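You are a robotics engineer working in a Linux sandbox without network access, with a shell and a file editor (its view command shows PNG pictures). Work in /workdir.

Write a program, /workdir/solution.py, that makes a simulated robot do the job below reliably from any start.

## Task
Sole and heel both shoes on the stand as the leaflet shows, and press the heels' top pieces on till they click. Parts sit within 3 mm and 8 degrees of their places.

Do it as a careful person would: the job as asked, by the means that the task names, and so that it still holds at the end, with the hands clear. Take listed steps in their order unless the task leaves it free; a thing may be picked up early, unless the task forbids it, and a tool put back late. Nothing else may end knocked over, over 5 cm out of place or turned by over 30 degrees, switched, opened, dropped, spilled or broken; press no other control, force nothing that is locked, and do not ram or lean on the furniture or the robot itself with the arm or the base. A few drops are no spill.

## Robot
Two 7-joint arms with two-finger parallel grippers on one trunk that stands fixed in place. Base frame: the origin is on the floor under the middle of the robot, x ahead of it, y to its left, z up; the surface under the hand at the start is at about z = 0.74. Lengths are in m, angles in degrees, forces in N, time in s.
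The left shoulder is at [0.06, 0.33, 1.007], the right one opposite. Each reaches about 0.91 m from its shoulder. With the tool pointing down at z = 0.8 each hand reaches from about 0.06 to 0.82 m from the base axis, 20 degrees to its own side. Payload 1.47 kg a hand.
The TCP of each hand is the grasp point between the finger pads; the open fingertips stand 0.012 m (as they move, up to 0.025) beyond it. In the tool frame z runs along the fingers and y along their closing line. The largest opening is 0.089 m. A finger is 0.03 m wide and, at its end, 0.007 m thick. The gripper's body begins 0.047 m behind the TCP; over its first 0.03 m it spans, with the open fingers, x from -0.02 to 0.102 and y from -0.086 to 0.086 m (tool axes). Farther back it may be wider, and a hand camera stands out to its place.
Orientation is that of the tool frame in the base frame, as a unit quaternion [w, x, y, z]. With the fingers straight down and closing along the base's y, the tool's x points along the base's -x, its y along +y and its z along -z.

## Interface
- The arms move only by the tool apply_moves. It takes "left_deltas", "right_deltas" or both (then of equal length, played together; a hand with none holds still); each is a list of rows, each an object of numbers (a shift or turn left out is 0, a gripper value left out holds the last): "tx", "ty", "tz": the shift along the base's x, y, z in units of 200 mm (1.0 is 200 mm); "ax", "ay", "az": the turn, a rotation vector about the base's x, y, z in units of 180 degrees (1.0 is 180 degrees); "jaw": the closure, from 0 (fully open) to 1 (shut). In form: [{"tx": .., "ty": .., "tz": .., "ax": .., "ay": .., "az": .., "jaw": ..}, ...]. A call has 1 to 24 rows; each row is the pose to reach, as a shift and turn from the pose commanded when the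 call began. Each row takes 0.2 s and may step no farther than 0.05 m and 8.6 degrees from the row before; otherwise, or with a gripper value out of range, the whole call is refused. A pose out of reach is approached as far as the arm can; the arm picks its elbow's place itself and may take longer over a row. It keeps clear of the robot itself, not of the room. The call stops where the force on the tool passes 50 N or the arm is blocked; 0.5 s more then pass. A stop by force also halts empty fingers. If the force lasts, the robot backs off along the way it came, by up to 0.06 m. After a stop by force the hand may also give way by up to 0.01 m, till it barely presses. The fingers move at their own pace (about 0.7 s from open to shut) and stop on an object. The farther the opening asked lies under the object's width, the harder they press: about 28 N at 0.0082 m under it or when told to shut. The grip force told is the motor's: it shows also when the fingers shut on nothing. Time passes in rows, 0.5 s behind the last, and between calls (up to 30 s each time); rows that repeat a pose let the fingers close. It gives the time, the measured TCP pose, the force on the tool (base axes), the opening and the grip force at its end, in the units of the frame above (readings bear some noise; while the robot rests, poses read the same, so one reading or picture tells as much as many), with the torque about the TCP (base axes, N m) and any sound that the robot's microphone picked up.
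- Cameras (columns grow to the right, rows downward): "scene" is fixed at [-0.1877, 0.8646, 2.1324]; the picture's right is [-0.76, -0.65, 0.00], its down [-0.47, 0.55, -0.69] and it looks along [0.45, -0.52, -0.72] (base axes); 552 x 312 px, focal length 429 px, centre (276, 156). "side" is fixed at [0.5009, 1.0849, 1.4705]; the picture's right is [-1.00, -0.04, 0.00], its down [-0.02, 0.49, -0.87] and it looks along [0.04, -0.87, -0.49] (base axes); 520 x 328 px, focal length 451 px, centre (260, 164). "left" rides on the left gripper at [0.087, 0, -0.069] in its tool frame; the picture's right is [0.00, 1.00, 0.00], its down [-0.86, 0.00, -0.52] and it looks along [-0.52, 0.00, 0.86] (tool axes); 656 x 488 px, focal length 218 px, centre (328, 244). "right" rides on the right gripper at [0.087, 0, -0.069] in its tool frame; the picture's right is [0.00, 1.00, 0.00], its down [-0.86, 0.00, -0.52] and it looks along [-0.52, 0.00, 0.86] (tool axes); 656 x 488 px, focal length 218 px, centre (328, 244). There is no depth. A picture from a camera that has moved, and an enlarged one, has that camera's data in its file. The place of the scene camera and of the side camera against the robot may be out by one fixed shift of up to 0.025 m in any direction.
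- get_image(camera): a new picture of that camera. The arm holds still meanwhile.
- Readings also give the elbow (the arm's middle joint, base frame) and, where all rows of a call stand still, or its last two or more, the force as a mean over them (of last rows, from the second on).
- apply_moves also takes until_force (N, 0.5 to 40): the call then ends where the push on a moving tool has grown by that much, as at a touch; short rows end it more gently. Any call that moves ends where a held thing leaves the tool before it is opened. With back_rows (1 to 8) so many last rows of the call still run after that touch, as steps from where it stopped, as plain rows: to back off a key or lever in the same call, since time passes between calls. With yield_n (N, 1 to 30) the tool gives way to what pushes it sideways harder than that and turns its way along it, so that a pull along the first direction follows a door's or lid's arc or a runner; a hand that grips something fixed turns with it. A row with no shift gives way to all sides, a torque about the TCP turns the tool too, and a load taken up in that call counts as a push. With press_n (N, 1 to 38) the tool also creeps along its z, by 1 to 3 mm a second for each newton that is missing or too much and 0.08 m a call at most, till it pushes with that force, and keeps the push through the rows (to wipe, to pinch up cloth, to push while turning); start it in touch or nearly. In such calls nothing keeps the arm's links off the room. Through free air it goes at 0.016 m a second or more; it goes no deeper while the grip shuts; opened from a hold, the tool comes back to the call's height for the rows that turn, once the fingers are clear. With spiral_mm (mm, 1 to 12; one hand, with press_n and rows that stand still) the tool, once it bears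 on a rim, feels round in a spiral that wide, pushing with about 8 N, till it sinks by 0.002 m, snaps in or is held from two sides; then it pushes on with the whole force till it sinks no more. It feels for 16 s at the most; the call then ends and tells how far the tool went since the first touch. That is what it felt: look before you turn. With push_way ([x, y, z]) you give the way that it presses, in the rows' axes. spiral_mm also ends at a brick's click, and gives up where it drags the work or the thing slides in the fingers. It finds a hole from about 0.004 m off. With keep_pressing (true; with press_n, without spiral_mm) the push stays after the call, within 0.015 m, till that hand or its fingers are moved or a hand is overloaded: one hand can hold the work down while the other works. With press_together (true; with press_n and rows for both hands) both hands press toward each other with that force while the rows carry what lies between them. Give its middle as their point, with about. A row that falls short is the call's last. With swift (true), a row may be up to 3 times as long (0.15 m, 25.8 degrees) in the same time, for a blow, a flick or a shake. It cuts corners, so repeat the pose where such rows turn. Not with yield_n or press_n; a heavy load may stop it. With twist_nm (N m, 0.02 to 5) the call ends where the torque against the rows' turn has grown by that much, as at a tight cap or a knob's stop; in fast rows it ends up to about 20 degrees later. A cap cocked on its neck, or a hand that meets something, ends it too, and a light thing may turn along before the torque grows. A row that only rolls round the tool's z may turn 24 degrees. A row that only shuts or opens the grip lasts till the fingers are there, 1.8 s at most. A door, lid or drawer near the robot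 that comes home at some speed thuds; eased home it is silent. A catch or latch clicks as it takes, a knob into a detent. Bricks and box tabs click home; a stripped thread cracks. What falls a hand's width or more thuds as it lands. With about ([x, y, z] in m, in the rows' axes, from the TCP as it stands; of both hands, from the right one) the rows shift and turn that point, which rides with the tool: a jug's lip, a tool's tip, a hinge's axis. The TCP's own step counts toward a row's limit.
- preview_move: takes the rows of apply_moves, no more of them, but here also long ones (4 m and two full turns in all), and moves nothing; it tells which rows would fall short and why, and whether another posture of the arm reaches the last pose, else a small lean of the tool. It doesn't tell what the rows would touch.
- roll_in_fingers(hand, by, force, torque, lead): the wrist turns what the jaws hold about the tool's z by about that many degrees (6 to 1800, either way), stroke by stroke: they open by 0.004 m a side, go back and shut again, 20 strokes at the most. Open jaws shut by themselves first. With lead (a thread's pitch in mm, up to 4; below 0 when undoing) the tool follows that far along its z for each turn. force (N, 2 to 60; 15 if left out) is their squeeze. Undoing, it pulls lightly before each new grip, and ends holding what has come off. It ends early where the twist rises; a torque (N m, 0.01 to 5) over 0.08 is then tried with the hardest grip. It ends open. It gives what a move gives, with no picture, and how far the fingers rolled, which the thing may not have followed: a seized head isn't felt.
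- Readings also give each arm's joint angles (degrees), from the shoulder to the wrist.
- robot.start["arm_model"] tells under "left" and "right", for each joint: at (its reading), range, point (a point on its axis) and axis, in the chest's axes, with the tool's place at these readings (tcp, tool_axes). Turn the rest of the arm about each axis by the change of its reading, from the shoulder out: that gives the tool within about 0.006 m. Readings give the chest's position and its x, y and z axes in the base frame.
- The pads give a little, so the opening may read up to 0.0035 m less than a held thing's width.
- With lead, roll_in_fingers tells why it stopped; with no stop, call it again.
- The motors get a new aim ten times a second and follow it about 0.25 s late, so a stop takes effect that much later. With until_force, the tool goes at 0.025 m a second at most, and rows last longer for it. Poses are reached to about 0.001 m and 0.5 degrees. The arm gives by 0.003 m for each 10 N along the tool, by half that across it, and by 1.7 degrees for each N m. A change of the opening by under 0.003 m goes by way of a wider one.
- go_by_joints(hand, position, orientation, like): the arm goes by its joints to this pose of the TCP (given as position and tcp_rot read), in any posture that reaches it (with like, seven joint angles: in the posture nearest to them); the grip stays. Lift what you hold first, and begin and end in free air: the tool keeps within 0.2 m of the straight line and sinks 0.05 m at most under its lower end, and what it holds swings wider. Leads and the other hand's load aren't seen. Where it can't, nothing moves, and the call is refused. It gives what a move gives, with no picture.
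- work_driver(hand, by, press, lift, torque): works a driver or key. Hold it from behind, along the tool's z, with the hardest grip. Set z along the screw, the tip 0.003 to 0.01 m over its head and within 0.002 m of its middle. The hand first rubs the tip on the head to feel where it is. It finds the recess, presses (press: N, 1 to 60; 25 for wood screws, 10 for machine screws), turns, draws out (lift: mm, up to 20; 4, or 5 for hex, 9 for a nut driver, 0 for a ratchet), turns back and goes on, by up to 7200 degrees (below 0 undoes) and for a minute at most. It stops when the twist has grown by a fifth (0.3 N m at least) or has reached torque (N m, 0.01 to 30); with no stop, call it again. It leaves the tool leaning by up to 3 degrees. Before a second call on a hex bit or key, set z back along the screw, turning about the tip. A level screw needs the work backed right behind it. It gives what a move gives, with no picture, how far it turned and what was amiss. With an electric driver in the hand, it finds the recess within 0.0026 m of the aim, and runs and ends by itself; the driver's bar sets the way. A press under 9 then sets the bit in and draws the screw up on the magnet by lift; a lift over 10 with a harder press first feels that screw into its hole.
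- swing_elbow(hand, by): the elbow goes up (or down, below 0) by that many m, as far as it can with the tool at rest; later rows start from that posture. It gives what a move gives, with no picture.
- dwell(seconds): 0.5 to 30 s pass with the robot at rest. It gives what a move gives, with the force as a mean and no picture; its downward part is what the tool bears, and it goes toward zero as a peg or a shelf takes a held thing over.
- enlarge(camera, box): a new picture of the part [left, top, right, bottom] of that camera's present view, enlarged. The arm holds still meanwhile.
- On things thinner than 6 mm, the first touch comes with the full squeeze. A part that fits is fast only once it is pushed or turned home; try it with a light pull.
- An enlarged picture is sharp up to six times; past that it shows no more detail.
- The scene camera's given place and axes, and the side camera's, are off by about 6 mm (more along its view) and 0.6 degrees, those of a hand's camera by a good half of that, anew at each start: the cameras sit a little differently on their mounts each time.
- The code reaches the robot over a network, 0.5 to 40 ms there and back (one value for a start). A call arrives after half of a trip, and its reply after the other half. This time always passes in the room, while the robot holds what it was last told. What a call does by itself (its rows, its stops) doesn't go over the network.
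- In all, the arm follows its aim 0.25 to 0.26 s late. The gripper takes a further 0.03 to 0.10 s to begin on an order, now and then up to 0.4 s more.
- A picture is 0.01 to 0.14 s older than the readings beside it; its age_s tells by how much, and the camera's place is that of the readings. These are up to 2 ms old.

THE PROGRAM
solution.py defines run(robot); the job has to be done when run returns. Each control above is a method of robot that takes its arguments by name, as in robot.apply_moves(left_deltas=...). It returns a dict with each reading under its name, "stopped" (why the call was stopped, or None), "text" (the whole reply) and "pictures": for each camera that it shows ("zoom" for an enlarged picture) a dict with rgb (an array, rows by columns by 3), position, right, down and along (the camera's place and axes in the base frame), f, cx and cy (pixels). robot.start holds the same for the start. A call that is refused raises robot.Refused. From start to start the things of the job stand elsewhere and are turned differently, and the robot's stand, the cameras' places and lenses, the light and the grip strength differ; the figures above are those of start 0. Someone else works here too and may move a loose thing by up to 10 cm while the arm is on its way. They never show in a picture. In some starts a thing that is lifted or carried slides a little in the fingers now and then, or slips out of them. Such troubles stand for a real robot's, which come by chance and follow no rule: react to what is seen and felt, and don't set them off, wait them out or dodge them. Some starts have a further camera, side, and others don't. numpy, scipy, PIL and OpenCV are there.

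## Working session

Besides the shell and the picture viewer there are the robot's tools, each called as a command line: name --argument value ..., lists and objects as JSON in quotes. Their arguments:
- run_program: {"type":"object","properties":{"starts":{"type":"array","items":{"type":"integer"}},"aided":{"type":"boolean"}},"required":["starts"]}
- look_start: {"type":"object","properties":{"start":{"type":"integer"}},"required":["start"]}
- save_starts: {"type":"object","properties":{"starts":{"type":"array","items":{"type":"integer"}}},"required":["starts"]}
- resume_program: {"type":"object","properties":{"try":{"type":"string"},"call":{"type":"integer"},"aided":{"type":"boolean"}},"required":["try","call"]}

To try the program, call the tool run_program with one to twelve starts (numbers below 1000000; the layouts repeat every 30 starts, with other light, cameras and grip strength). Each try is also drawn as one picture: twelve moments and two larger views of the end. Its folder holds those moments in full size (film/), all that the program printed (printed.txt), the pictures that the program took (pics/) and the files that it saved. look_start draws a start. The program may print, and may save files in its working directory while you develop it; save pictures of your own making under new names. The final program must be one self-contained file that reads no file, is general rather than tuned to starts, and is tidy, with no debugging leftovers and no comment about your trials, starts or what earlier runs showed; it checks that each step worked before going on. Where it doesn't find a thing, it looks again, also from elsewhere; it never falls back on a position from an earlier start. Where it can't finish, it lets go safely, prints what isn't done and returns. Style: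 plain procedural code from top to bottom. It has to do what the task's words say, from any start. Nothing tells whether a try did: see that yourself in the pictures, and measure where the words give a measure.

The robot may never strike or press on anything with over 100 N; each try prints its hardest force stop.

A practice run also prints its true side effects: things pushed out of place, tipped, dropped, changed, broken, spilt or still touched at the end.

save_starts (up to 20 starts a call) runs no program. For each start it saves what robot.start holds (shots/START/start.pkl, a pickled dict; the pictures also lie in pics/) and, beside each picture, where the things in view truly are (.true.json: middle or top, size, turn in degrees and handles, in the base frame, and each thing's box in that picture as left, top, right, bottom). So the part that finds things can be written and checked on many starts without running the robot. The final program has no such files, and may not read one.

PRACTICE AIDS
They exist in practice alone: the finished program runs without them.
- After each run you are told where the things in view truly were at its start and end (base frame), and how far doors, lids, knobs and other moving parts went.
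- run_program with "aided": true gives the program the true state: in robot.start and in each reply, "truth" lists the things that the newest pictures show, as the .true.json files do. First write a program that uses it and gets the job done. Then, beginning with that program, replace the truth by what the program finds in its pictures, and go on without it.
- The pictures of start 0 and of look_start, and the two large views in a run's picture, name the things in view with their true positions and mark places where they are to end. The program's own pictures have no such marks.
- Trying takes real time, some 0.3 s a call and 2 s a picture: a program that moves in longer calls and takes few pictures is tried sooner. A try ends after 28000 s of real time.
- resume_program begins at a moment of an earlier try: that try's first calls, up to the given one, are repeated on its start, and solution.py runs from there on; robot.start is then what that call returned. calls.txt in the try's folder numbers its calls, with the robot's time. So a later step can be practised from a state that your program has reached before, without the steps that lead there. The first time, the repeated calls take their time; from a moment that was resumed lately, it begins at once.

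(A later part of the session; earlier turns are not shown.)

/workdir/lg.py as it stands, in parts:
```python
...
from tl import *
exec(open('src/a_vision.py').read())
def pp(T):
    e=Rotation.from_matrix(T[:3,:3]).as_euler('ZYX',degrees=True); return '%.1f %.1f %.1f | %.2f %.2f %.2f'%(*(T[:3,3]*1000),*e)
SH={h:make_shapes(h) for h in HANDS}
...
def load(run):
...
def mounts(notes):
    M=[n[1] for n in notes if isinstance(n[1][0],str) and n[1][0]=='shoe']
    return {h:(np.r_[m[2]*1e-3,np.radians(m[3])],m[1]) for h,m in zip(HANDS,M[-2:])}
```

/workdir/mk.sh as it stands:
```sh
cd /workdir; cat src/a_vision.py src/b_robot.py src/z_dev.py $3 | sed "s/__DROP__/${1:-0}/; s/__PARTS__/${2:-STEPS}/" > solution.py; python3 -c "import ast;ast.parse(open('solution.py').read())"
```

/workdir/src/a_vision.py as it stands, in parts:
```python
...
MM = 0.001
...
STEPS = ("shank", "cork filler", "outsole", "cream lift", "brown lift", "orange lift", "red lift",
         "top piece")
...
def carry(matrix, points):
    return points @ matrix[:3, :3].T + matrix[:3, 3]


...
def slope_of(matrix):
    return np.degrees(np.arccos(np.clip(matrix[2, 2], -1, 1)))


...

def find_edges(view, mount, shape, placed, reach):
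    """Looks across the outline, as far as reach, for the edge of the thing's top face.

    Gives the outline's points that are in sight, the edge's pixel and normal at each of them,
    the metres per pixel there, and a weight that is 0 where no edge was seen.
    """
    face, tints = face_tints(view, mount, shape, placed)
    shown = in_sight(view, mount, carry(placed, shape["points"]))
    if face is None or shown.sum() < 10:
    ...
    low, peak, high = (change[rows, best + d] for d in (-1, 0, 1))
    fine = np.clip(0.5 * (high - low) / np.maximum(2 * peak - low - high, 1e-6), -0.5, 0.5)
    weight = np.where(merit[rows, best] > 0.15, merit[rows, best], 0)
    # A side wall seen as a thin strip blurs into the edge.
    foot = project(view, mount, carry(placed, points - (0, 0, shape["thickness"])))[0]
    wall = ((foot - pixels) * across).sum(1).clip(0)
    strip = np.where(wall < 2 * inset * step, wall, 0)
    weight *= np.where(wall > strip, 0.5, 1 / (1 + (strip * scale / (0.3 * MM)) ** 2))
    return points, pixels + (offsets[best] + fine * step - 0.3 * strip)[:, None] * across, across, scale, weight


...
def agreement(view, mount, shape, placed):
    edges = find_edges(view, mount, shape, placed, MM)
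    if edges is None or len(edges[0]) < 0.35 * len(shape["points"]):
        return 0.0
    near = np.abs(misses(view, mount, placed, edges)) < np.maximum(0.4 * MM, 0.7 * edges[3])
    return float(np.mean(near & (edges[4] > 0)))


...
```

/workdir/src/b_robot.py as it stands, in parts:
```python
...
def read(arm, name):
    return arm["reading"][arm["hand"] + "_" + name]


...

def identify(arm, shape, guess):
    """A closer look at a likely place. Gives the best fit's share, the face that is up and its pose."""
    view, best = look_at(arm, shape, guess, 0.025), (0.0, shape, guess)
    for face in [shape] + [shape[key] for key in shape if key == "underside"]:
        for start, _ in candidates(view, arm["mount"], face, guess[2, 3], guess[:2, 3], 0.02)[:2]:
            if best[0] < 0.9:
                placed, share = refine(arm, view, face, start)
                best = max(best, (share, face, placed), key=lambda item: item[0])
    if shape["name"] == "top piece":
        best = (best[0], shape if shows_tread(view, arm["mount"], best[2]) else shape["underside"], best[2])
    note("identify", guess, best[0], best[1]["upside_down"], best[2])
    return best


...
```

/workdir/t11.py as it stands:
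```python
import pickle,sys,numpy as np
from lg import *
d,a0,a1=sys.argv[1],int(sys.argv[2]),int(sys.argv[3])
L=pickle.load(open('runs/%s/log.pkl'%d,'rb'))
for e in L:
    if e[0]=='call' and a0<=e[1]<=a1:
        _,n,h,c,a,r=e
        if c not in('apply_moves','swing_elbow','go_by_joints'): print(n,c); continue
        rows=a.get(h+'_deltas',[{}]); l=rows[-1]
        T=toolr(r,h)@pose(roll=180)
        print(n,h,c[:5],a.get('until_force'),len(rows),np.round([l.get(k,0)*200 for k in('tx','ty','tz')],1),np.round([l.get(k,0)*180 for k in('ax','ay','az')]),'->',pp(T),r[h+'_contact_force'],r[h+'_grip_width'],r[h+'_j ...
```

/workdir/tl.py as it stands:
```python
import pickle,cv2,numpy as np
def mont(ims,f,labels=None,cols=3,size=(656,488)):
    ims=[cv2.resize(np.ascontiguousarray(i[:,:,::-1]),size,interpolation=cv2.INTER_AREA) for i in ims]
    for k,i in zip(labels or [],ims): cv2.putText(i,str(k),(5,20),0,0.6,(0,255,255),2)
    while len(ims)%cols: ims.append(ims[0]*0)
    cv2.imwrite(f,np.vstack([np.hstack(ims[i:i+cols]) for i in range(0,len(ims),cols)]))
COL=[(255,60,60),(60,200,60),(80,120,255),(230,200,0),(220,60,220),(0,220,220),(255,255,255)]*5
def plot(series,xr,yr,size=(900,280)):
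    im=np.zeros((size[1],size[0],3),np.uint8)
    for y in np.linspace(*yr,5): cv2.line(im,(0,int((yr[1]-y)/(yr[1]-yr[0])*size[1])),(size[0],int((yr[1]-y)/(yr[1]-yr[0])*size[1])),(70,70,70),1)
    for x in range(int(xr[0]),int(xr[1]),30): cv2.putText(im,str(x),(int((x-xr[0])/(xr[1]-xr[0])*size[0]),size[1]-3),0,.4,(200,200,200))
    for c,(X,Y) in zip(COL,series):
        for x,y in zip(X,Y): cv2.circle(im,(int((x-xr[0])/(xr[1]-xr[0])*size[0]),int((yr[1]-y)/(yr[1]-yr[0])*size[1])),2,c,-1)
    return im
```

View /workdir/v/a.png

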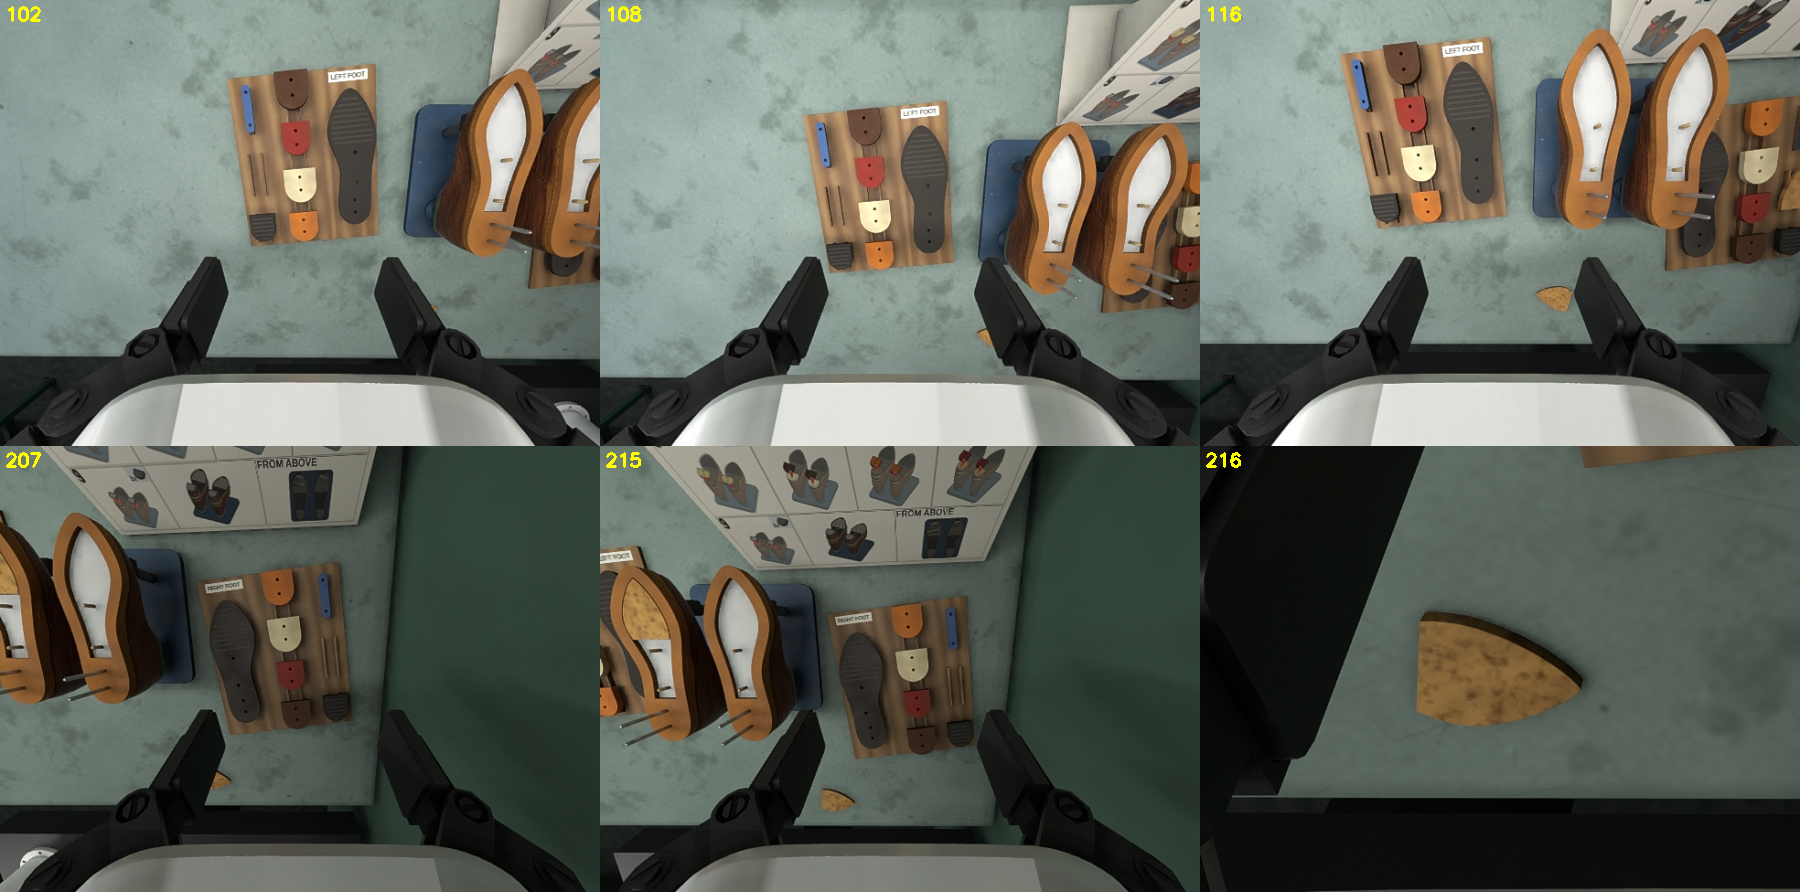

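```bash
cd /workdir && python3 t11.py 020_start2 199 262 | grep apply\\\|go_by | awk '{ $4="";$5=""; print }' | sed 's/\[[^]]*\] \[[^]]*\] ->//' | cut -c1-170; python3 t11.py 020_start9 180 245 | grep apply\\\|go_by | awk '{ $4="";$5=""; print }' | sed 's/\[[^]]*\] \[[^]]*\] ->//' | cut -c1-170
```

```text
199 left apply    600.4 344.7 1050.9 | 0.00 -20.39 -0.00 [0.3, -0.7, -0.5] 0.0887 [-94.8, -33.0, 77.0, 111.0, 43.0, 61.3, -30.5] elb [0.12 0.18 1.26] None
202 right apply    622.4 -375.5 976.1 | -5.77 -28.16 -0.09 [-0.1, -0.3, 0.2] 0.067 [16.7, 1.4, -21.2, 125.1, -0.6, 25.5, 2.0] elb [ 0.12 -0.33 1.3 ] None
203 right apply    623.7 -372.1 850.8 | -5.77 -28.16 -0.09 [0.6, -0.2, -0.4] 0.067 [10.7, 16.0, -13.3, 130.8, 13.4, 5.7, -8.3] elb [ 0.19 -0.32 1.27] None
205 right apply    646.5 -375.2 809.5 | -5.77 -28.16 -0.09 [0.9, 0.1, 0.3] 0.067 [5.1, 24.9, -7.2, 125.6, 16.8, 1.7, -11.5] elb [ 0.23 -0.32 1.25] None
207 right apply    656.6 -376.4 791.7 | -5.77 -28.16 -0.09 [0.3, -0.6, -0.4] 0.067 [3.4, 28.8, -5.4, 123.0, 17.1, 0.3, -12.0] elb [ 0.25 -0.32 1.24] None
208 right apply    656.0 -376.7 780.2 | -5.77 -28.16 -0.09 [-0.3, 0.2, 0.3] 0.067 [2.2, 30.4, -4.1, 122.9, 17.3, -1.3, -12.4] elb [ 0.25 -0.32 1.23] None
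209 right apply    656.0 -376.7 780.4 | -5.77 -28.16 -0.09 [0.6, -0.2, 1.2] 0.0546 [2.3, 30.4, -4.2, 122.9, 17.3, -1.3, -12.4] elb [ 0.25 -0.32 1.23] None
210 right apply    655.7 -376.9 791.2 | -5.77 -28.16 -0.09 [0.0, 0.1, 0.5] 0.0546 [3.1, 28.7, -5.2, 123.2, 17.0, 0.1, -12.1] elb [ 0.25 -0.32 1.24] None
211 right apply    624.0 -374.2 852.7 | -6.05 -28.04 0.09 [-0.1, 0.2, 0.2] 0.0546 [9.7, 15.7, -12.5, 130.5, 13.4, 6.3, -8.6] elb [ 0.19 -0.32 1.27] None
212 right apply    624.8 -374.1 976.4 | -5.92 -28.04 0.06 [0.2, 0.0, -0.1] 0.0546 [15.2, 1.9, -19.7, 124.4, -0.1, 25.8, 1.7] elb [ 0.12 -0.33 1.3 ] None
213 right apply    401.0 -24.6 976.3 | -89.89 -27.74 -0.11 [0.3, -0.7, -0.2] 0.0546 [42.1, 14.8, 10.1, 96.9, -19.1, 91.4, 145.8] elb [ 0.15 -0.24 1.28] None
214 right apply    401.8 -25.1 805.3 | -90.11 -28.07 0.45 [-0.1, -0.5, -0.2] 0.0546 [42.5, 27.0, 8.4, 108.8, -23.1, 68.7, 153.9] elb [ 0.19 -0.2 1.24] None
215 right apply    400.8 -24.6 767.0 | -90.04 -28.15 0.18 [-0.3, -0.3, 1.3] 0.0546 [43.0, 31.3, 7.7, 109.2, -24.2, 64.5, 155.7] elb [ 0.2 -0.19 1.23] None
216 right apply    400.6 -24.6 766.8 | -90.04 -28.15 0.18 [-0.8, -0.3, -0.2] 0.0746 [43.0, 31.3, 7.7, 109.2, -24.2, 64.4, 155.7] elb [ 0.2 -0.19 1.23] None
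217 right apply    401.0 -25.2 796.7 | -90.04 -28.15 0.18 [-0.3, -0.1, 0.4] 0.0746 [42.9, 27.8, 8.0, 109.0, -23.1, 67.8, 154.2] elb [ 0.19 -0.2 1.24] None
218 right apply    399.6 -63.5 1050.2 | 0.26 -19.92 -0.16 [-0.7, 0.3, -0.6] 0.0885 [41.4, -20.6, 2.7, 128.9, -15.2, 58.0, 50.4] elb [ 0.02 -0.36 1.3 ] None
221 right apply    400.2 17.2 976.9 | 90.32 35.74 -0.07 [-0.4, 0.2, -0.1] 0.0669 [50.2, 27.6, 7.8, 79.9, -22.5, 103.4, -31.4] elb [ 0.17 -0.18 1.24] None
222 right apply    398.3 17.2 832.5 | 90.25 36.00 -0.00 [0.0, 0.0, 0.4] 0.0665 [49.0, 35.6, 8.0, 91.4, -23.6, 85.5, -24.7] elb [ 0.19 -0.16 1.22] None
224 right apply    400.3 -11.7 793.7 | 90.25 36.00 -0.00 [-0.3, -0.8, 0.0] 0.0665 [47.0, 35.3, 7.3, 99.0, -25.1, 78.1, -23.8] elb [ 0.2 -0.17 1.22] None
226 right apply    400.3 -23.9 777.2 | 90.19 36.10 0.06 [-0.7, 0.1, -0.2] 0.0665 [47.7, 35.3, 5.3, 102.0, -24.9, 74.7, -23.8] elb [ 0.2 -0.17 1.22] None
227 right apply    400.7 -24.5 764.7 | 90.76 36.00 -0.01 [0.1, -0.1, -0.2] 0.0665 [47.7, 36.6, 5.2, 102.2, -25.5, 73.2, -23.6] elb [ 0.2 -0.17 1.21] None
228 right apply    401.1 -23.4 766.8 | 90.86 35.82 0.02 [-1.9, 0.5, 4.1] 0.0546 [47.6, 36.4, 5.3, 102.1, -25.4, 73.3, -23.7] elb [ 0.2 -0.17 1.21] None
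229 right apply    400.2 -25.0 777.2 | 90.86 35.82 0.02 [-0.2, -0.1, -0.5] 0.0546 [47.5, 34.9, 5.4, 102.6, -25.3, 74.2, -24.1] elb [ 0.2 -0.17 1.22] None
230 right apply    400.1 17.4 834.9 | 90.89 35.90 0.12 [0.5, -0.1, 0.2] 0.0546 [49.9, 35.3, 6.8, 91.4, -23.3, 85.3, -25.7] elb [ 0.19 -0.16 1.22] None
231 right apply    400.8 -4.2 840.5 | 90.35 -14.95 -0.21 [-1.1, -0.6, -0.1] 0.0546 [25.9, 6.6, 15.0, 135.6, 19.6, 29.6, -66.0] elb [ 0.13 -0.28 1.29] None
232 right apply    400.4 -24.6 848.0 | 90.53 -76.10 -0.42 [0.0, -0.4, -1.0] 0.0546 [2.6, 17.3, 12.3, 143.0, 97.6, 68.7, -160.2] elb [ 0.19 -0.31 1.27] None
233 right apply    400.6 -24.0 788.5 | 90.47 -76.09 -0.47 [0.4, -1.0, 0.2] 0.0546 [3.1, 29.5, 11.4, 138.7, 98.9, 68.3, -168.6] elb [ 0.25 -0.31 1.24] None
234 right apply    400.1 -23.3 788.3 | 89.80 -75.81 0.26 [-0.8, -0.3, 0.5] 0.0889 [3.2, 29.3, 11.5, 138.9, 99.0, 68.0, -168.3] elb [ 0.25 -0.31 1.24] None
235 right apply    401.0 -72.6 811.1 | 89.80 -75.81 0.26 [-0.5, 1.3, 0.2] 0.0889 [-1.3, 23.5, 7.8, 142.4, 91.2, 71.9, -165.2] elb [ 0.22 -0.33 1.26] None
236 right apply    400.8 -71.8 931.8 | 89.76 -19.79 -0.04 [-0.7, 0.9, 0.3] 0.0889 [6.8, -12.9, 22.9, 138.9, 30.8, 47.0, -80.3] elb [ 0.04 -0.31 1.3 ] None
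237 right apply    400.2 -71.5 975.2 | 89.76 -19.79 -0.04 [-0.1, -0.2, -0.2] 0.0889 [6.5, -16.6, 21.6, 134.8, 29.2, 54.5, -77.8] elb [ 0.02 -0.31 1.3 ] None
238 right apply    772.1 -45.6 976.5 | -12.13 -29.94 0.04 [-0.5, -0.4, 0.0] 0.0889 [25.4, 46.1, 1.5, 57.9, -23.9, 54.1, 48.7] elb [ 0.28 -0.22 1.17] None
239 right apply    775.4 -44.9 964.7 | -12.13 -29.94 0.04 [-0.2, -1.0, -0.3] 0.0889 [25.4, 47.3, 1.4, 57.7, -24.0, 53.1, 49.0] elb [ 0.29 -0.22 1.17] None
240 right apply    775.5 -44.9 964.9 | -12.13 -29.94 0.04 [-0.1, 0.2, -0.2] 0.0889 [25.4, 47.2, 1.4, 57.7, -24.0, 53.1, 49.0] elb [ 0.29 -0.22 1.17] None
242 right apply    763.5 -48.5 1003.5 | -12.13 -29.94 0.04 [-0.7, -1.2, -0.7] 0.0889 [25.5, 43.0, 1.7, 58.7, -23.4, 56.3, 47.9] elb [ 0.27 -0.22 1.19] None
243 right apply    763.6 -48.5 1003.5 | -12.13 -29.94 0.04 [0.2, 0.0, 0.7] 0.0889 [25.5, 43.0, 1.7, 58.7, -23.4, 56.3, 47.9] elb [ 0.27 -0.22 1.19] None
245 right apply    600.8 -314.4 1050.2 | -0.02 -20.17 0.12 [0.2, 0.2, 0.1] 0.0889 [1.5, -3.2, 0.4, 113.6, -0.7, 49.3, 2.2] elb [ 0.09 -0.33 1.3 ] None
246 right go_by    601.0 -314.9 1050.2 | 0.10 -20.17 0.10 [0.5, -1.0, -0.3] 0.0889 [19.8, -3.2, -17.6, 113.5, -2.1, 49.4, 3.1] elb [ 0.1 -0.33 1.3 ] None
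254 right apply    659.8 -264.1 1050.2 | -0.02 -20.15 0.12 [-0.1, 0.2, 0.3] 0.0889 [26.9, 9.7, -21.6, 98.9, 1.9, 52.1, 5.3] elb [ 0.16 -0.3 1.29] None
180 right apply    350.8 -27.1 796.3 | -89.86 -19.87 0.63 [-0.3, -1.0, -0.5] 0.0749 [28.1, 19.0, 24.7, 123.8, -24.2, 57.3, 159.1] elb [ 0.17 -0.24 1.27] None
181 right apply    350.5 -28.2 974.5 | -89.85 -19.79 0.55 [0.1, 0.3, -0.8] 0.0749 [26.9, 2.5, 26.6, 112.0, -13.4, 81.8, 147.2] elb [ 0.1 -0.28 1.3 ] None
182 right apply    399.8 -64.3 1050.8 | 0.04 -20.15 -0.24 [-1.1, 0.8, 0.5] 0.0885 [31.6, -21.2, 11.2, 129.1, -11.6, 57.3, 47.7] elb [ 0. -0.35 1.3 ] None
185 right apply    351.2 14.2 975.2 | 90.10 35.92 0.03 [0.6, 0.5, -0.5] 0.0667 [44.6, 22.4, 18.7, 88.5, -22.4, 103.0, -24.7] elb [ 0.16 -0.21 1.26] None
186 right apply    352.6 15.2 830.3 | 90.10 35.92 0.03 [-0.1, 0.0, 0.0] 0.0667 [44.1, 32.0, 17.6, 98.8, -25.3, 84.8, -18.1] elb [ 0.19 -0.18 1.23] None
188 right apply    352.3 -15.5 793.8 | 90.10 35.92 0.03 [-0.4, -0.1, -0.2] 0.0667 [42.1, 31.2, 16.8, 106.8, -26.8, 77.5, -17.1] elb [ 0.19 -0.19 1.23] None
190 right apply    350.6 -27.5 777.4 | 90.64 35.84 0.12 [0.2, -0.1, -0.2] 0.0667 [41.4, 31.4, 16.4, 109.9, -27.9, 74.4, -16.6] elb [ 0.19 -0.19 1.23] None
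191 right apply    352.2 -27.2 765.7 | 90.64 35.84 0.12 [0.5, -0.3, 0.2] 0.0667 [41.6, 32.9, 16.1, 109.6, -28.5, 73.2, -16.1] elb [ 0.2 -0.18 1.23] None
192 right apply    351.3 -25.9 768.5 | 90.29 35.92 0.09 [-2.7, 1.4, 7.1] 0.0 [41.6, 32.7, 16.2, 109.4, -28.1, 73.6, -16.0] elb [ 0.2 -0.18 1.22] None
193 right apply    351.6 -26.2 768.2 | 90.13 36.00 0.13 [-0.2, 0.0, 0.3] 0.0663 [41.6, 32.8, 16.1, 109.3, -28.2, 73.8, -16.0] elb [ 0.2 -0.19 1.23] None
194 right apply    352.3 -27.3 777.8 | 90.13 36.00 0.13 [-0.1, 0.5, 0.1] 0.0663 [41.4, 31.5, 16.3, 109.5, -27.8, 74.7, -16.6] elb [ 0.19 -0.19 1.23] None
195 right apply    350.4 14.8 835.9 | 90.29 35.92 0.09 [0.5, -0.7, 0.1] 0.0663 [44.1, 31.3, 18.0, 99.0, -25.2, 85.4, -18.1] elb [ 0.19 -0.18 1.23] None
196 right apply    351.6 14.0 976.9 | 90.25 35.84 -0.00 [0.4, 0.4, -0.5] 0.0663 [44.1, 22.4, 19.3, 88.4, -22.7, 103.2, -24.7] elb [ 0.16 -0.21 1.26] None
197 right apply    541.4 -16.2 975.1 | 38.99 -14.86 -0.02 [-0.4, -0.4, -0.2] 0.0663 [24.3, 9.6, 8.8, 108.6, 0.2, 47.2, -6.3] elb [ 0.15 -0.28 1.29] None
198 right apply    730.1 -46.9 976.3 | -11.90 -20.15 0.02 [-0.3, -0.4, 0.4] 0.0663 [29.4, 42.1, -5.2, 60.9, -9.9, 61.5, 41.4] elb [ 0.27 -0.22 1.19] None
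199 right apply    730.4 -45.9 963.2 | -11.78 -20.16 -0.01 [-0.4, -0.7, -0.3] 0.0663 [29.5, 42.4, -5.3, 62.5, -10.0, 59.6, 41.8] elb [ 0.27 -0.22 1.19] None
200 right apply    730.4 -45.9 963.2 | -11.78 -20.16 -0.01 [0.0, 0.0, 0.2] 0.0889 [29.5, 42.4, -5.3, 62.5, -10.0, 59.6, 41.8] elb [ 0.27 -0.22 1.19] None
202 right apply    726.1 -47.9 1003.2 | -11.78 -20.16 -0.01 [-1.2, 0.7, -0.2] 0.0889 [29.5, 41.0, -5.2, 58.3, -9.7, 65.1, 40.7] elb [ 0.26 -0.22 1.19] None
203 right apply    726.1 -47.9 1003.1 | -11.78 -20.16 -0.01 [0.5, 0.0, -0.1] 0.0889 [29.5, 41.0, -5.2, 58.3, -9.7, 65.0, 40.7] elb [ 0.26 -0.22 1.19] None
205 right apply    600.6 -316.1 1050.1 | 0.00 -19.92 -0.00 [0.4, -0.6, -0.3] 0.0889 [12.0, -3.0, -10.1, 113.2, -1.4, 49.9, 2.5] elb [ 0.1 -0.33 1.3 ] None
206 right go_by    600.7 -316.6 1050.0 | 0.00 -19.81 -0.00 [0.6, -0.1, 0.2] 0.0889 [28.1, -3.3, -25.9, 113.2, -2.7, 50.0, 3.4] elb [ 0.1 -0.34 1.3 ] None
214 right apply    659.6 -264.0 1050.4 | 0.00 -19.92 -0.00 [0.1, 0.3, -0.5] 0.0889 [28.7, 9.9, -23.6, 98.7, 2.4, 52.4, 4.9] elb [ 0.16 -0.3 1.28] None
218 right apply    328.8 -77.2 975.5 | -108.11 -20.11 0.07 [-0.2, -0.6, 1.1] 0.067 [47.0, -4.6, 1.3, 119.1, -7.9, 84.0, 158.6] elb [ 0.08 -0.31 1.3 ] None
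219 right apply    329.2 -77.4 840.9 | -108.11 -20.11 0.07 [0.2, 0.2, -0.1] 0.067 [45.8, 5.8, 1.9, 130.8, -9.4, 62.2, 161.8] elb [ 0.12 -0.27 1.3 ] None
221 right apply    324.3 -93.5 795.4 | -108.11 -20.11 0.07 [0.0, 0.3, 0.3] 0.067 [45.0, 9.1, 1.4, 135.8, -10.9, 53.8, 162.5] elb [ 0.13 -0.26 1.29] None
223 right apply    323.6 -100.5 776.9 | -108.11 -20.11 0.07 [-0.2, -0.7, 0.1] 0.067 [44.7, 11.0, 1.0, 137.3, -11.7, 50.4, 162.8] elb [ 0.14 -0.25 1.28] None
224 right apply    324.0 -100.2 764.8 | -108.11 -20.11 0.07 [0.2, -0.3, -0.5] 0.067 [44.7, 12.9, 0.9, 137.4, -12.1, 48.4, 163.3] elb [ 0.14 -0.25 1.28] None
225 right apply    323.4 -99.5 766.1 | -108.01 -19.79 0.00 [-0.8, 1.9, 3.1] 0.0546 [44.6, 12.6, 1.0, 137.6, -11.9, 48.3, 163.0] elb [ 0.15 -0.25 1.28] None
226 right apply    323.6 -100.2 776.7 | -108.10 -19.80 0.02 [-0.3, 0.4, -0.2] 0.0546 [44.5, 10.9, 1.0, 137.5, -11.5, 50.1, 162.5] elb [ 0.14 -0.25 1.29] None
227 right apply    330.4 -77.9 843.1 | -108.01 -19.79 0.00 [0.5, -0.6, 0.0] 0.0546 [45.2, 5.5, 2.3, 130.8, -9.3, 62.2, 161.3] elb [ 0.11 -0.27 1.29] None
228 right apply    330.6 -76.9 975.8 | -107.99 -19.88 -0.07 [0.2, 0.0, 0.2] 0.0546 [44.6, -4.4, 3.5, 118.9, -7.7, 83.9, 158.1] elb [ 0.08 -0.31 1.3 ] None
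229 right apply    725.6 -45.9 975.4 | -12.11 -19.94 -0.09 [0.7, 0.3, 0.4] 0.0546 [25.5, 41.3, 1.9, 62.0, -15.5, 61.9, 44.4] elb [ 0.27 -0.23 1.19] None
230 right apply    723.7 -46.1 911.4 | -11.76 -19.80 -0.04 [0.2, -0.1, -0.9] 0.0546 [25.4, 42.6, 1.3, 70.3, -16.5, 52.5, 46.4] elb [ 0.27 -0.23 1.19] None
232 right apply    725.5 -45.1 901.5 | -12.96 -19.02 0.89 [-0.4, 0.4, 1.7] 0.0546 [25.0, 43.6, 1.6, 70.0, -15.6, 51.8, 46.9] elb [ 0.28 -0.23 1.18] None
233 right apply    724.7 -46.0 897.8 | -12.92 -19.04 0.66 [-0.3, -0.7, 0.7] 0.0546 [25.0, 43.7, 1.5, 70.5, -15.8, 51.4, 47.1] elb [ 0.28 -0.23 1.18] None
234 right apply    724.2 -46.0 900.7 | -12.96 -19.02 0.89 [-0.5, 0.1, -0.5] 0.0546 [25.0, 43.4, 1.6, 70.5, -15.7, 51.6, 46.9] elb [ 0.28 -0.23 1.18] None
235 right apply    724.9 -45.0 897.6 | -12.80 -19.16 0.65 [-0.4, -1.0, 1.7] 0.0546 [25.1, 43.8, 1.5, 70.3, -15.8, 51.5, 47.1] elb [ 0.28 -0.23 1.18] None
236 right apply    724.2 -44.6 900.8 | -12.96 -19.02 0.89 [-0.5, 0.3, 0.1] 0.0546 [25.1, 43.5, 1.6, 70.3, -15.6, 51.7, 47.0] elb [ 0.27 -0.22 1.18] None
237 right apply    724.4 -45.9 897.8 | -12.94 -19.03 0.77 [0.2, 0.7, -0.2] 0.0546 [25.0, 43.6, 1.5, 70.7, -15.7, 51.3, 47.0] elb [ 0.28 -0.23 1.18] None
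238 right apply    724.4 -45.9 897.7 | -12.94 -19.03 0.77 [-1.3, -0.5, 0.3] 0.0664 [25.0, 43.6, 1.5, 70.7, -15.7, 51.3, 47.0] elb [ 0.28 -0.23 1.18] None
239 right apply    724.8 -45.0 917.4 | -12.94 -19.03 0.77 [-0.5, -0.1, -0.6] 0.0664 [25.1, 42.8, 1.6, 68.8, -15.3, 53.9, 46.3] elb [ 0.27 -0.23 1.19] None
240 right apply    730.3 -46.5 964.3 | -11.69 -20.37 0.12 [-0.2, -0.5, -0.6] 0.0664 [25.4, 41.9, 1.5, 63.1, -15.5, 59.5, 44.2] elb [ 0.27 -0.23 1.19] None
241 right apply    730.3 -46.5 964.3 | -11.69 -20.37 0.12 [0.2, -0.9, -0.9] 0.0884 [25.4, 41.9, 1.5, 63.1, -15.5, 59.5, 44.2] elb [ 0.27 -0.23 1.19] None
243 right apply    730.8 -46.4 975.4 | -11.71 -20.36 0.24 [0.5, -0.6, 0.3] 0.0884 [25.5, 42.0, 1.5, 61.1, -15.3, 61.3, 43.7] elb [ 0.27 -0.23 1.19] None
244 right apply    601.2 -315.5 1051.7 | 0.00 -20.04 -0.00 [1.2, -0.5, -0.1] 0.0884 [4.2, -3.0, -2.4, 113.1, -1.0, 49.9, 2.4] elb [ 0.1 -0.33 1.3 ] None
245 right go_by    601.3 -315.6 1051.8 | 0.00 -20.04 -0.00 [0.4, -0.4, -1.0] 0.0884 [24.6, -3.2, -22.3, 113.1, -2.6, 49.9, 3.5] elb [ 0.1 -0.33 1.3 ] None
```

```bash
cd /workdir && cat > t31.py <<'E'
import sys
from lg import *
exec(open('src/b_robot.py').read())
def note(*a): pass
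for d in sys.argv[1:]:
    views,notes,calls=load(d); M=mounts(notes)
    heads=[(n,it[1],it[2]) for n,it in notes if isinstance(it[0],str) and it[0]=='=====']
    seen=[]
    for n,it in notes:
        if not(isinstance(it[0],str) and it[0]=='identify'): continue
        _,hand,name=[x for x in heads if x[0]<n][-1]
        guess,share,ud,placed=it[1:]
        mount,shoe=M[hand]; side=1 if hand=='left' else -1; shape=SH[hand][name]
        if any(h==hand and nm==name and np.abs(c-views[n]['camera'][:3,3]).max()<0.01 and np.abs(g-guess[:3,3]).max()<0.01 for h,nm,c,g in seen): continue
        seen.append((hand,name,views[n]['camera'][:3,3],guess[:3,3]))
        tr=calls[n][3]['truth']; tr=tr['things'] if isinstance(tr,dict) else tr
        key=name.split()[0].replace('top','top piece')
        tr=[t for t in tr if key in t['name'] and ('foot' not in t['name'] or hand in t['name']) and (t['centre'][1]-shoe[1,3])*side>-0.1]
        face=shape['underside'] if ud else shape
        c0=carry(placed,face['rim']).mean(0)
        true=[t['tilt'] for t in tr if np.linalg.norm(c0[:2]-t['centre'][:2])<0.025]
        if name=='shoe': mount=np.zeros(6)
        print(d[-6:],n,hand,name,'TRUE' if true else 'false',true,ud,'%.2f -> %.2f'%(share,agreement(views[n],mount,face,placed)),pp(placed))
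E
python3 t31.py 020_start9 020_start2
```

```text
start9 7 left shoe false [] False 0.69 -> 0.69 591.3 74.8 868.5 | -0.19 -0.01 -0.00
start9 8 left shoe false [] False 0.22 -> 0.22 592.3 -24.1 868.3 | -8.25 -0.00 0.00
start9 29 right shoe false [] False 0.56 -> 0.56 590.0 -46.3 874.7 | 0.22 -0.01 0.01
start9 30 right shoe false [] False 0.22 -> 0.22 591.7 49.6 876.2 | 9.23 -0.00 -0.00
start9 31 right shoe false [] False 0.56 -> 0.56 590.0 -46.3 874.7 | 0.22 -0.01 0.01
start9 32 right shoe false [] False 0.33 -> 0.33 569.1 40.4 895.6 | 2.72 -4.27 -13.25
start9 33 right shoe false [] False 0.55 -> 0.55 590.1 -46.3 874.6 | 0.24 -0.01 0.01
start9 34 right shoe false [] False 0.20 -> 0.20 604.1 89.6 852.8 | 2.76 0.00 0.01
start9 37 right shoe false [] False 0.84 -> 0.84 590.4 -46.3 874.2 | 0.16 -0.00 -0.00
start9 56 left cork filler TRUE [0] False 1.00 -> 1.00 657.3 427.6 760.0 | 17.39 -0.00 -0.00
start9 76 left cork filler TRUE [0] False 1.00 -> 1.00 350.6 55.4 744.4 | -89.41 -0.00 0.00
start9 103 left cork filler false [] True 0.41 -> 0.40 567.7 -5.6 766.3 | 8.12 -4.37 14.09
start9 104 left cork filler false [] False 0.41 -> 0.40 584.6 85.0 891.8 | 85.06 -14.04 -16.15
start9 105 left cork filler false [] False 0.35 -> 0.35 596.2 115.1 915.8 | 58.71 -16.56 -9.67
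start9 106 left cork filler false [] False 0.46 -> 0.48 606.4 127.7 937.0 | 110.26 -16.50 -12.26
start9 109 left cork filler false [] True 0.31 -> 0.31 544.8 12.4 768.7 | 10.06 -2.03 -22.93
start9 110 left cork filler false [] True 0.38 -> 0.38 524.7 0.8 761.0 | -153.38 13.78 -12.44
start9 111 left cork filler false [] True 0.38 -> 0.38 592.1 87.3 877.2 | 1.68 3.97 12.74
start9 112 left cork filler false [] False 0.31 -> 0.31 595.8 107.5 903.3 | -25.28 0.00 -0.00
start9 113 left cork filler false [] False 0.48 -> 0.47 610.2 107.1 922.7 | 91.36 -19.05 -7.96
start9 114 left cork filler false [] True 0.38 -> 0.38 613.5 21.5 924.7 | 73.97 -16.37 4.38
start9 117 left cork filler TRUE [180] True 0.62 -> 0.62 368.0 62.1 747.5 | 67.27 -0.00 -0.00
start9 118 left cork filler false [] False 0.36 -> 0.37 601.1 44.1 772.6 | 171.05 10.49 19.73
start9 139 left cork filler TRUE [0] False 1.00 -> 1.00 363.7 71.6 744.5 | -101.17 -0.00 0.00
start9 164 right cork filler TRUE [0] False 0.98 -> 0.97 589.6 -377.5 759.1 | -4.56 -0.00 0.00
start9 184 right cork filler TRUE [0] False 1.00 -> 1.00 351.7 -24.2 744.5 | -89.95 -0.00 0.00
start9 208 right cork filler false [] True 0.43 -> 0.43 729.8 -276.0 772.1 | 56.54 38.18 -2.90
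start9 209 right cork filler false [] True 0.40 -> 0.40 556.5 49.1 758.2 | -12.64 -3.94 -9.72
start9 210 right cork filler false [] False 0.51 -> 0.52 546.3 62.3 763.8 | 64.14 15.15 28.81
start9 211 right cork filler false [] True 0.34 -> 0.36 594.0 -65.6 892.1 | -7.03 -0.00 0.00
start9 212 right cork filler false [] True 0.36 -> 0.37 602.6 -75.3 902.3 | -1.04 -0.00 -0.00
start9 213 right cork filler false [] True 0.30 -> 0.29 604.8 -79.9 906.8 | -174.72 0.00 0.00
start9 216 right cork filler TRUE [0] False 0.61 -> 0.61 322.7 -98.5 745.2 | -108.29 -0.00 0.00
start9 217 right cork filler false [] False 0.43 -> 0.44 731.4 -276.4 782.3 | -48.28 45.65 -5.41
start9 247 left top piece TRUE [0] False 0.90 -> 0.89 574.4 418.0 767.2 | 5.30 0.00 0.00
start9 267 left top piece TRUE [0] False 1.00 -> 1.00 352.7 55.6 749.6 | 89.81 0.17 13.69
start9 293 left top piece false [] True 0.48 -> 0.48 620.5 254.0 817.8 | 0.01 -0.00 -0.00
start9 294 left top piece false [] True 0.66 -> 0.65 633.0 271.2 877.2 | -1.02 9.81 16.66
start9 397 right top piece TRUE [0] False 0.79 -> 0.81 506.9 -387.4 763.9 | 6.76 3.89 -1.52
start9 417 right top piece TRUE [0] False 1.00 -> 1.00 352.2 -24.9 748.8 | -90.48 1.20 -11.12
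start9 444 right top piece false [] True 0.45 -> 0.45 523.3 -216.0 809.0 | 14.73 -0.00 -0.00
start9 445 right top piece false [] True 0.56 -> 0.59 851.3 -325.1 773.4 | 93.08 -0.56 -9.06
start9 446 right top piece false [] True 0.65 -> 0.65 552.9 -231.8 865.6 | 14.23 10.15 -13.00
start9 447 right top piece false [] True 0.36 -> 0.35 663.5 -230.9 881.8 | -154.33 0.00 0.00
start9 456 right top piece false [] True 0.60 -> 0.59 854.2 -324.8 773.4 | 93.33 0.26 16.63
start2 6 left shoe false [] False 0.71 -> 0.71 641.4 76.7 866.5 | -0.29 -0.01 -0.00
start2 27 right shoe false [] False 0.65 -> 0.65 645.2 -46.8 873.6 | -0.53 -0.39 0.19
start2 28 right shoe false [] False 0.21 -> 0.21 645.9 72.6 875.0 | -4.60 -0.00 -0.00
start2 47 left cork filler TRUE [0] False 1.00 -> 1.00 597.0 405.9 759.3 | 14.21 -0.00 -0.00
start2 66 left cork filler TRUE [0] False 1.00 -> 1.00 400.3 56.4 745.2 | 89.65 0.00 -0.00
start2 93 left cork filler false [] True 0.43 -> 0.43 633.3 -7.3 765.1 | 3.79 0.50 12.12
start2 94 left cork filler false [] False 0.44 -> 0.43 623.1 -18.4 751.7 | 37.99 -13.37 12.07
start2 95 left cork filler false [] False 0.42 -> 0.41 636.5 117.1 900.2 | -100.33 18.94 -15.90
start2 96 left cork filler false [] True 0.35 -> 0.35 644.7 106.0 903.6 | 2.37 -0.00 0.00
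start2 97 left cork filler false [] False 0.33 -> 0.34 639.7 114.9 918.6 | 98.95 0.00 -0.00
start2 100 left cork filler false [] True 0.34 -> 0.31 620.6 12.4 760.2 | 176.23 -0.81 -12.13
start2 101 left cork filler false [] True 0.24 -> 0.25 604.3 -2.4 742.4 | 8.00 7.15 -0.04
start2 102 left cork filler false [] False 0.33 -> 0.34 630.4 76.0 873.8 | 34.90 -0.00 0.00
start2 103 left cork filler false [] True 0.31 -> 0.33 641.0 111.5 911.5 | -38.81 0.00 -0.00
start2 104 left cork filler false [] False 0.39 -> 0.39 651.9 11.3 919.6 | 104.43 -14.89 2.07
start2 107 left cork filler false [] True 0.27 -> 0.27 652.2 45.4 753.0 | 1.03 0.00 0.00
start2 108 left cork filler false [] False 0.50 -> 0.50 638.0 85.2 899.0 | -41.50 32.31 -5.51
start2 109 left cork filler false [] False 0.47 -> 0.47 635.9 97.3 918.2 | -43.71 33.12 -11.79
start2 110 left cork filler false [] True 0.44 -> 0.44 638.2 100.7 933.1 | 170.96 -1.81 -13.05
start2 113 left cork filler TRUE [180] True 0.61 -> 0.61 390.8 74.3 745.2 | -80.98 -0.00 -0.00
start2 114 left cork filler false [] False 0.41 -> 0.40 607.0 57.2 745.1 | -165.54 0.00 0.00
start2 133 left cork filler TRUE [0] False 1.00 -> 1.00 382.9 64.9 745.2 | 107.22 -0.00 -0.00
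start2 156 left cork filler false [] True 0.37 -> 0.37 644.9 105.5 903.1 | 2.41 -0.00 -0.00
start2 164 left cork filler false [] False 0.34 -> 0.32 645.4 125.2 929.5 | -46.53 19.87 -4.08
start2 173 left cork filler TRUE [0] False 0.61 -> 0.61 389.2 35.9 745.5 | 98.48 -0.00 -0.00
start2 201 right cork filler TRUE [0] False 0.99 -> 0.99 654.3 -376.4 761.0 | -6.02 -0.00 -0.00
start2 220 right cork filler TRUE [0] False 1.00 -> 1.00 400.6 -21.2 745.2 | -89.79 0.00 0.00
start2 248 right cork filler false [] True 0.48 -> 0.47 617.9 36.9 787.1 | 68.52 2.79 18.88
start2 249 right cork filler false [] True 0.48 -> 0.48 621.0 38.1 790.8 | 74.73 9.62 15.62
start2 250 right cork filler false [] False 0.47 -> 0.45 635.3 55.8 748.3 | 172.65 1.81 11.07
start2 251 right cork filler false [] True 0.48 -> 0.48 632.5 -65.6 880.5 | 84.99 6.65 30.09
start2 252 right cork filler false [] True 0.41 -> 0.41 647.2 -74.6 903.1 | -0.46 0.00 0.00
start2 253 right cork filler false [] True 0.38 -> 0.37 650.1 -106.2 935.6 | 161.39 14.86 4.05
start2 256 right cork filler false [] True 0.34 -> 0.34 605.1 37.0 752.6 | -4.73 1.10 1.97
start2 257 right cork filler false [] False 0.50 -> 0.52 615.2 56.4 776.7 | 7.81 0.85 -18.16
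start2 258 right cork filler false [] True 0.39 -> 0.39 602.1 38.8 748.7 | 173.50 16.80 8.65
start2 259 right cork filler false [] False 0.53 -> 0.53 620.5 42.3 790.6 | 7.90 1.40 -15.46
start2 260 right cork filler false [] False 0.49 -> 0.48 644.3 -52.3 879.7 | 57.15 25.98 24.13
start2 261 right cork filler false [] True 0.43 -> 0.43 659.6 -83.0 921.3 | -165.70 -6.96 3.90
start2 262 right cork filler false [] False 0.69 -> 0.68 771.3 50.6 898.2 | -11.54 -3.65 7.71
start2 268 right cork filler false [] True 0.40 -> 0.39 641.0 49.1 756.1 | 11.86 8.52 -7.24
start2 271 right cork filler false [] True 0.38 -> 0.38 648.9 -75.6 904.6 | 1.21 -0.00 0.00
start2 277 right cork filler false [] True 0.31 -> 0.29 612.1 36.4 744.8 | 12.62 -0.00 0.00
start2 278 right cork filler false [] True 0.33 -> 0.34 601.7 40.4 746.9 | 175.24 18.41 5.39
start2 307 right cork filler false [] True 0.42 -> 0.41 611.4 64.8 747.6 | 124.16 8.65 13.63
start2 309 right cork filler false [] False 0.55 -> 0.55 619.6 57.8 770.6 | 53.83 14.83 24.70
start2 352 right cork filler false [] False 0.30 -> 0.33 635.1 34.5 758.7 | 172.67 9.87 14.77
start2 370 right cork filler false [] True 0.33 -> 0.31 606.3 33.7 757.4 | -3.61 3.35 0.15
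start2 434 right cork filler false [] False 0.54 -> 0.55 620.0 52.8 771.0 | 54.96 16.75 21.29
start2 435 right cork filler false [] True 0.40 -> 0.40 611.2 54.2 756.0 | 112.91 9.50 17.35
start2 436 right cork filler false [] False 0.53 -> 0.48 620.2 51.4 772.4 | 55.35 17.08 21.10
start2 437 right cork filler false [] True 0.48 -> 0.50 631.8 -65.0 879.8 | 83.20 6.35 32.67
start2 438 right cork filler false [] False 0.38 -> 0.39 648.4 -87.0 919.5 | 168.59 8.88 2.13
start2 439 right cork filler false [] True 0.38 -> 0.38 649.4 -73.9 904.6 | 1.57 -0.00 -0.00
start2 456 right cork filler false [] False 0.40 -> 0.40 648.5 -88.8 918.5 | 168.34 8.51 1.79
start2 460 right cork filler false [] True 0.55 -> 0.53 610.3 26.4 790.3 | 82.73 11.97 18.76
start2 461 right cork filler false [] True 0.53 -> 0.53 609.7 20.3 793.0 | 79.07 7.53 21.59
start2 462 right cork filler false [] True 0.33 -> 0.32 624.9 44.5 746.9 | -167.58 0.00 0.00
start2 463 right cork filler false [] True 0.38 -> 0.38 640.1 -72.6 893.9 | 99.82 12.80 30.87
start2 464 right cork filler false [] True 0.43 -> 0.42 653.7 -71.7 905.5 | 1.76 -0.00 -0.00
start2 465 right cork filler false [] False 0.71 -> 0.67 766.0 17.7 907.0 | -12.41 -9.54 -4.50
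start2 470 right cork filler false [] False 0.42 -> 0.43 613.2 9.2 741.4 | 157.85 -0.00 0.00
start2 471 right cork filler false [] False 0.44 -> 0.45 610.4 11.6 735.1 | 158.37 -0.00 0.00
start2 472 right cork filler false [] False 0.42 -> 0.42 629.1 -42.7 883.9 | -48.56 -20.42 18.53
start2 473 right cork filler false [] True 0.43 -> 0.43 649.5 -52.0 908.7 | 171.23 25.08 7.83
start2 474 right cork filler false [] False 0.38 -> 0.39 662.3 -56.0 915.1 | 171.48 23.27 -0.63
start2 483 right cork filler false [] False 0.40 -> 0.40 620.0 3.9 739.0 | 158.08 -0.00 0.00
start2 484 right cork filler false [] True 0.43 -> 0.43 635.9 -64.6 911.4 | 47.40 -42.94 -12.51
start2 485 right cork filler false [] True 0.43 -> 0.42 646.9 -50.2 907.9 | 172.87 25.87 8.22
start2 487 right cork filler false [] True 0.36 -> 0.36 654.6 -49.7 901.7 | 2.89 0.00 -0.00
start2 490 right cork filler TRUE [180] True 0.61 -> 0.61 384.7 -38.6 745.2 | 78.02 -0.00 0.00
start2 516 left top piece TRUE [0] False 0.82 -> 0.81 512.2 401.7 763.0 | 1.80 -2.95 1.27
start2 534 left top piece TRUE [0] False 0.87 -> 0.87 396.8 100.5 749.6 | -76.92 -0.00 -0.00
start2 543 left top piece false [] True 0.48 -> 0.45 559.9 236.8 817.2 | -3.88 -0.00 0.00
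start2 544 left top piece false [] True 0.31 -> 0.30 689.2 269.9 893.7 | -55.28 0.00 0.00
start2 545 left top piece false [] True 0.58 -> 0.56 684.0 262.7 896.0 | -87.69 -0.00 -0.00
start2 546 left top piece false [] True 0.64 -> 0.64 588.1 258.8 886.4 | -4.97 13.69 17.20
start2 654 right top piece false [] True 0.00 -> 0.15 612.4 55.6 761.1 | -84.00 0.00 0.00
start2 662 right top piece false [] True 0.35 -> 0.34 622.9 -4.2 755.9 | 92.72 -11.50 17.39
start2 663 right top piece false [] True 0.41 -> 0.40 624.0 45.2 755.4 | -89.63 0.55 -12.98
start2 666 right top piece false [] False 0.61 -> 0.61 564.1 -194.7 767.4 | -79.10 22.85 -11.39
start2 682 right top piece false [] True 0.56 -> 0.56 563.5 -195.7 777.0 | 82.47 -12.30 -16.62
start2 696 right top piece false [] True 0.43 -> 0.42 570.2 -192.7 779.1 | 18.12 -0.97 -14.50
start2 700 right top piece false [] False 0.44 -> 0.43 603.1 2.5 891.3 | -88.02 -3.20 -20.89
start2 706 right top piece false [] True 0.43 -> 0.43 569.6 -189.3 794.1 | 6.80 -10.21 -2.06
start2 707 right top piece false [] True 0.41 -> 0.43 596.5 7.1 896.3 | -85.69 -4.08 -19.08
```

```bash
cd /workdir && cat > t32.py <<'E'
import sys
from lg import *
src=open('src/a_vision.py').read()
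src=src.replace("return points, pixels + (offsets[best] + fine * step - 0.3 * strip)[:, None] * across, across, scale, weight","return offsets[best] + fine * step, wall, scale, merit[rows,best], inset*step")
ns={}; exec(src,ns)
R=[]
for d in sys.argv[1:]:
    views,notes,calls=load(d); M=mounts(notes)
    heads=[(n,it[1],it[2]) for n,it in notes if isinstance(it[0],str) and it[0]=='=====']
    for n,it in notes:
        if not(isinstance(it[0],str) and it[0] in('identify','measure')): continue
        _,hand,name=[x for x in heads if x[0]<n][-1]
        if name=='shoe': continue
        if it[0]=='identify': guess,share,ud,placed=it[1:]
        else: placed,share=it[1:]; ud=False
        if placed is None or share<0.6 or placed[2,3]>0.77 or slope_of(placed)>1: continue
        face=SH[hand][name]['underside'] if ud else SH[hand][name]
        e=ns['find_edges'](views[n],M[hand][0],face,placed,2*MM)
        k=np.arange(len(e[0]))
        for o,w,s,m in zip(*e[:4]):
            if m>0.15: R.append((STEPS.index(name),views[n]['f']/218,o,w,s*1000,e[4]))
R=np.array(R); np.save('strip.npy',R)
for i,nm in enumerate(STEPS):
  for lo,hi in((0,2.2),(2.2,3.5),(3.5,6)):
    r=R[(R[:,0]==i)&(R[:,1]>lo)&(R[:,1]<=hi)]
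    if len(r)<50: continue
    s='%-12s z%.1f %.2fmm/px '%(nm,np.median(r[:,1]),np.median(r[:,4]))
    for a,b in((-1,0.01),(0.01,1),(1,2),(2,3),(3,4.5),(4.5,7),(7,10),(10,15),(15,99)):
        q=r[(r[:,3]>a)&(r[:,3]<=b)]
        s+=' %5.1f(%3d)'%(np.median(q[:,2]),len(q)) if len(q)>4 else '     -     '
    print(s)
E
python3 t32.py 020_start9 020_start2 019_start1 019_start7 019_start8
```

```text
shank        z4.2 0.20mm/px    0.0(1362)   0.6( 60)   0.8( 26)   0.9( 36)   0.9( 65)   0.9( 61)   1.0( 31)   0.8( 23)   0.8( 16)
cork filler  z3.5 0.20mm/px    0.0(730)   0.2( 71)   0.2( 35)   0.4( 22)     -          -          -          -          -     
cork filler  z4.5 0.22mm/px    0.0(5202)   0.2(274)   0.4(435)   0.5(154)   0.6( 65)   0.2( 48)   0.3(164)   0.2(189)   0.4(378)
outsole      z1.4 0.55mm/px   -0.0(2359)  -0.0( 39)  -0.1( 34)  -0.2( 21)  -0.1( 46)  -0.1( 82)  -0.1( 56)  -0.2( 14)     -     
cream lift   z4.9 0.16mm/px    0.0(1382)   0.2( 25)   0.0( 13)   0.3(  7)     -          -        0.3( 47)   0.2(187)   0.1(351)
brown lift   z4.9 0.15mm/px    0.0(1346)   0.3( 12)   0.3( 22)   0.1(  6)     -        0.2(  5)   0.6(120)  -0.1( 62)   0.1(377)
orange lift  z5.0 0.15mm/px    0.0(1300)   0.4( 15)   0.3( 23)   0.2(  5)     -          -        0.7( 43)   0.7(134)   0.1(373)
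red lift     z5.0 0.15mm/px   -0.0(1266)  -0.1( 12)  -0.0( 22)  -0.4(  6)     -          -        0.9( 38)   0.3( 60)   0.0(429)
top piece    z5.0 0.16mm/px    0.0(2126)   0.4(  9)   1.3( 29)     -        1.7( 54)     -          -        2.2(  5)  -0.3(743)
```

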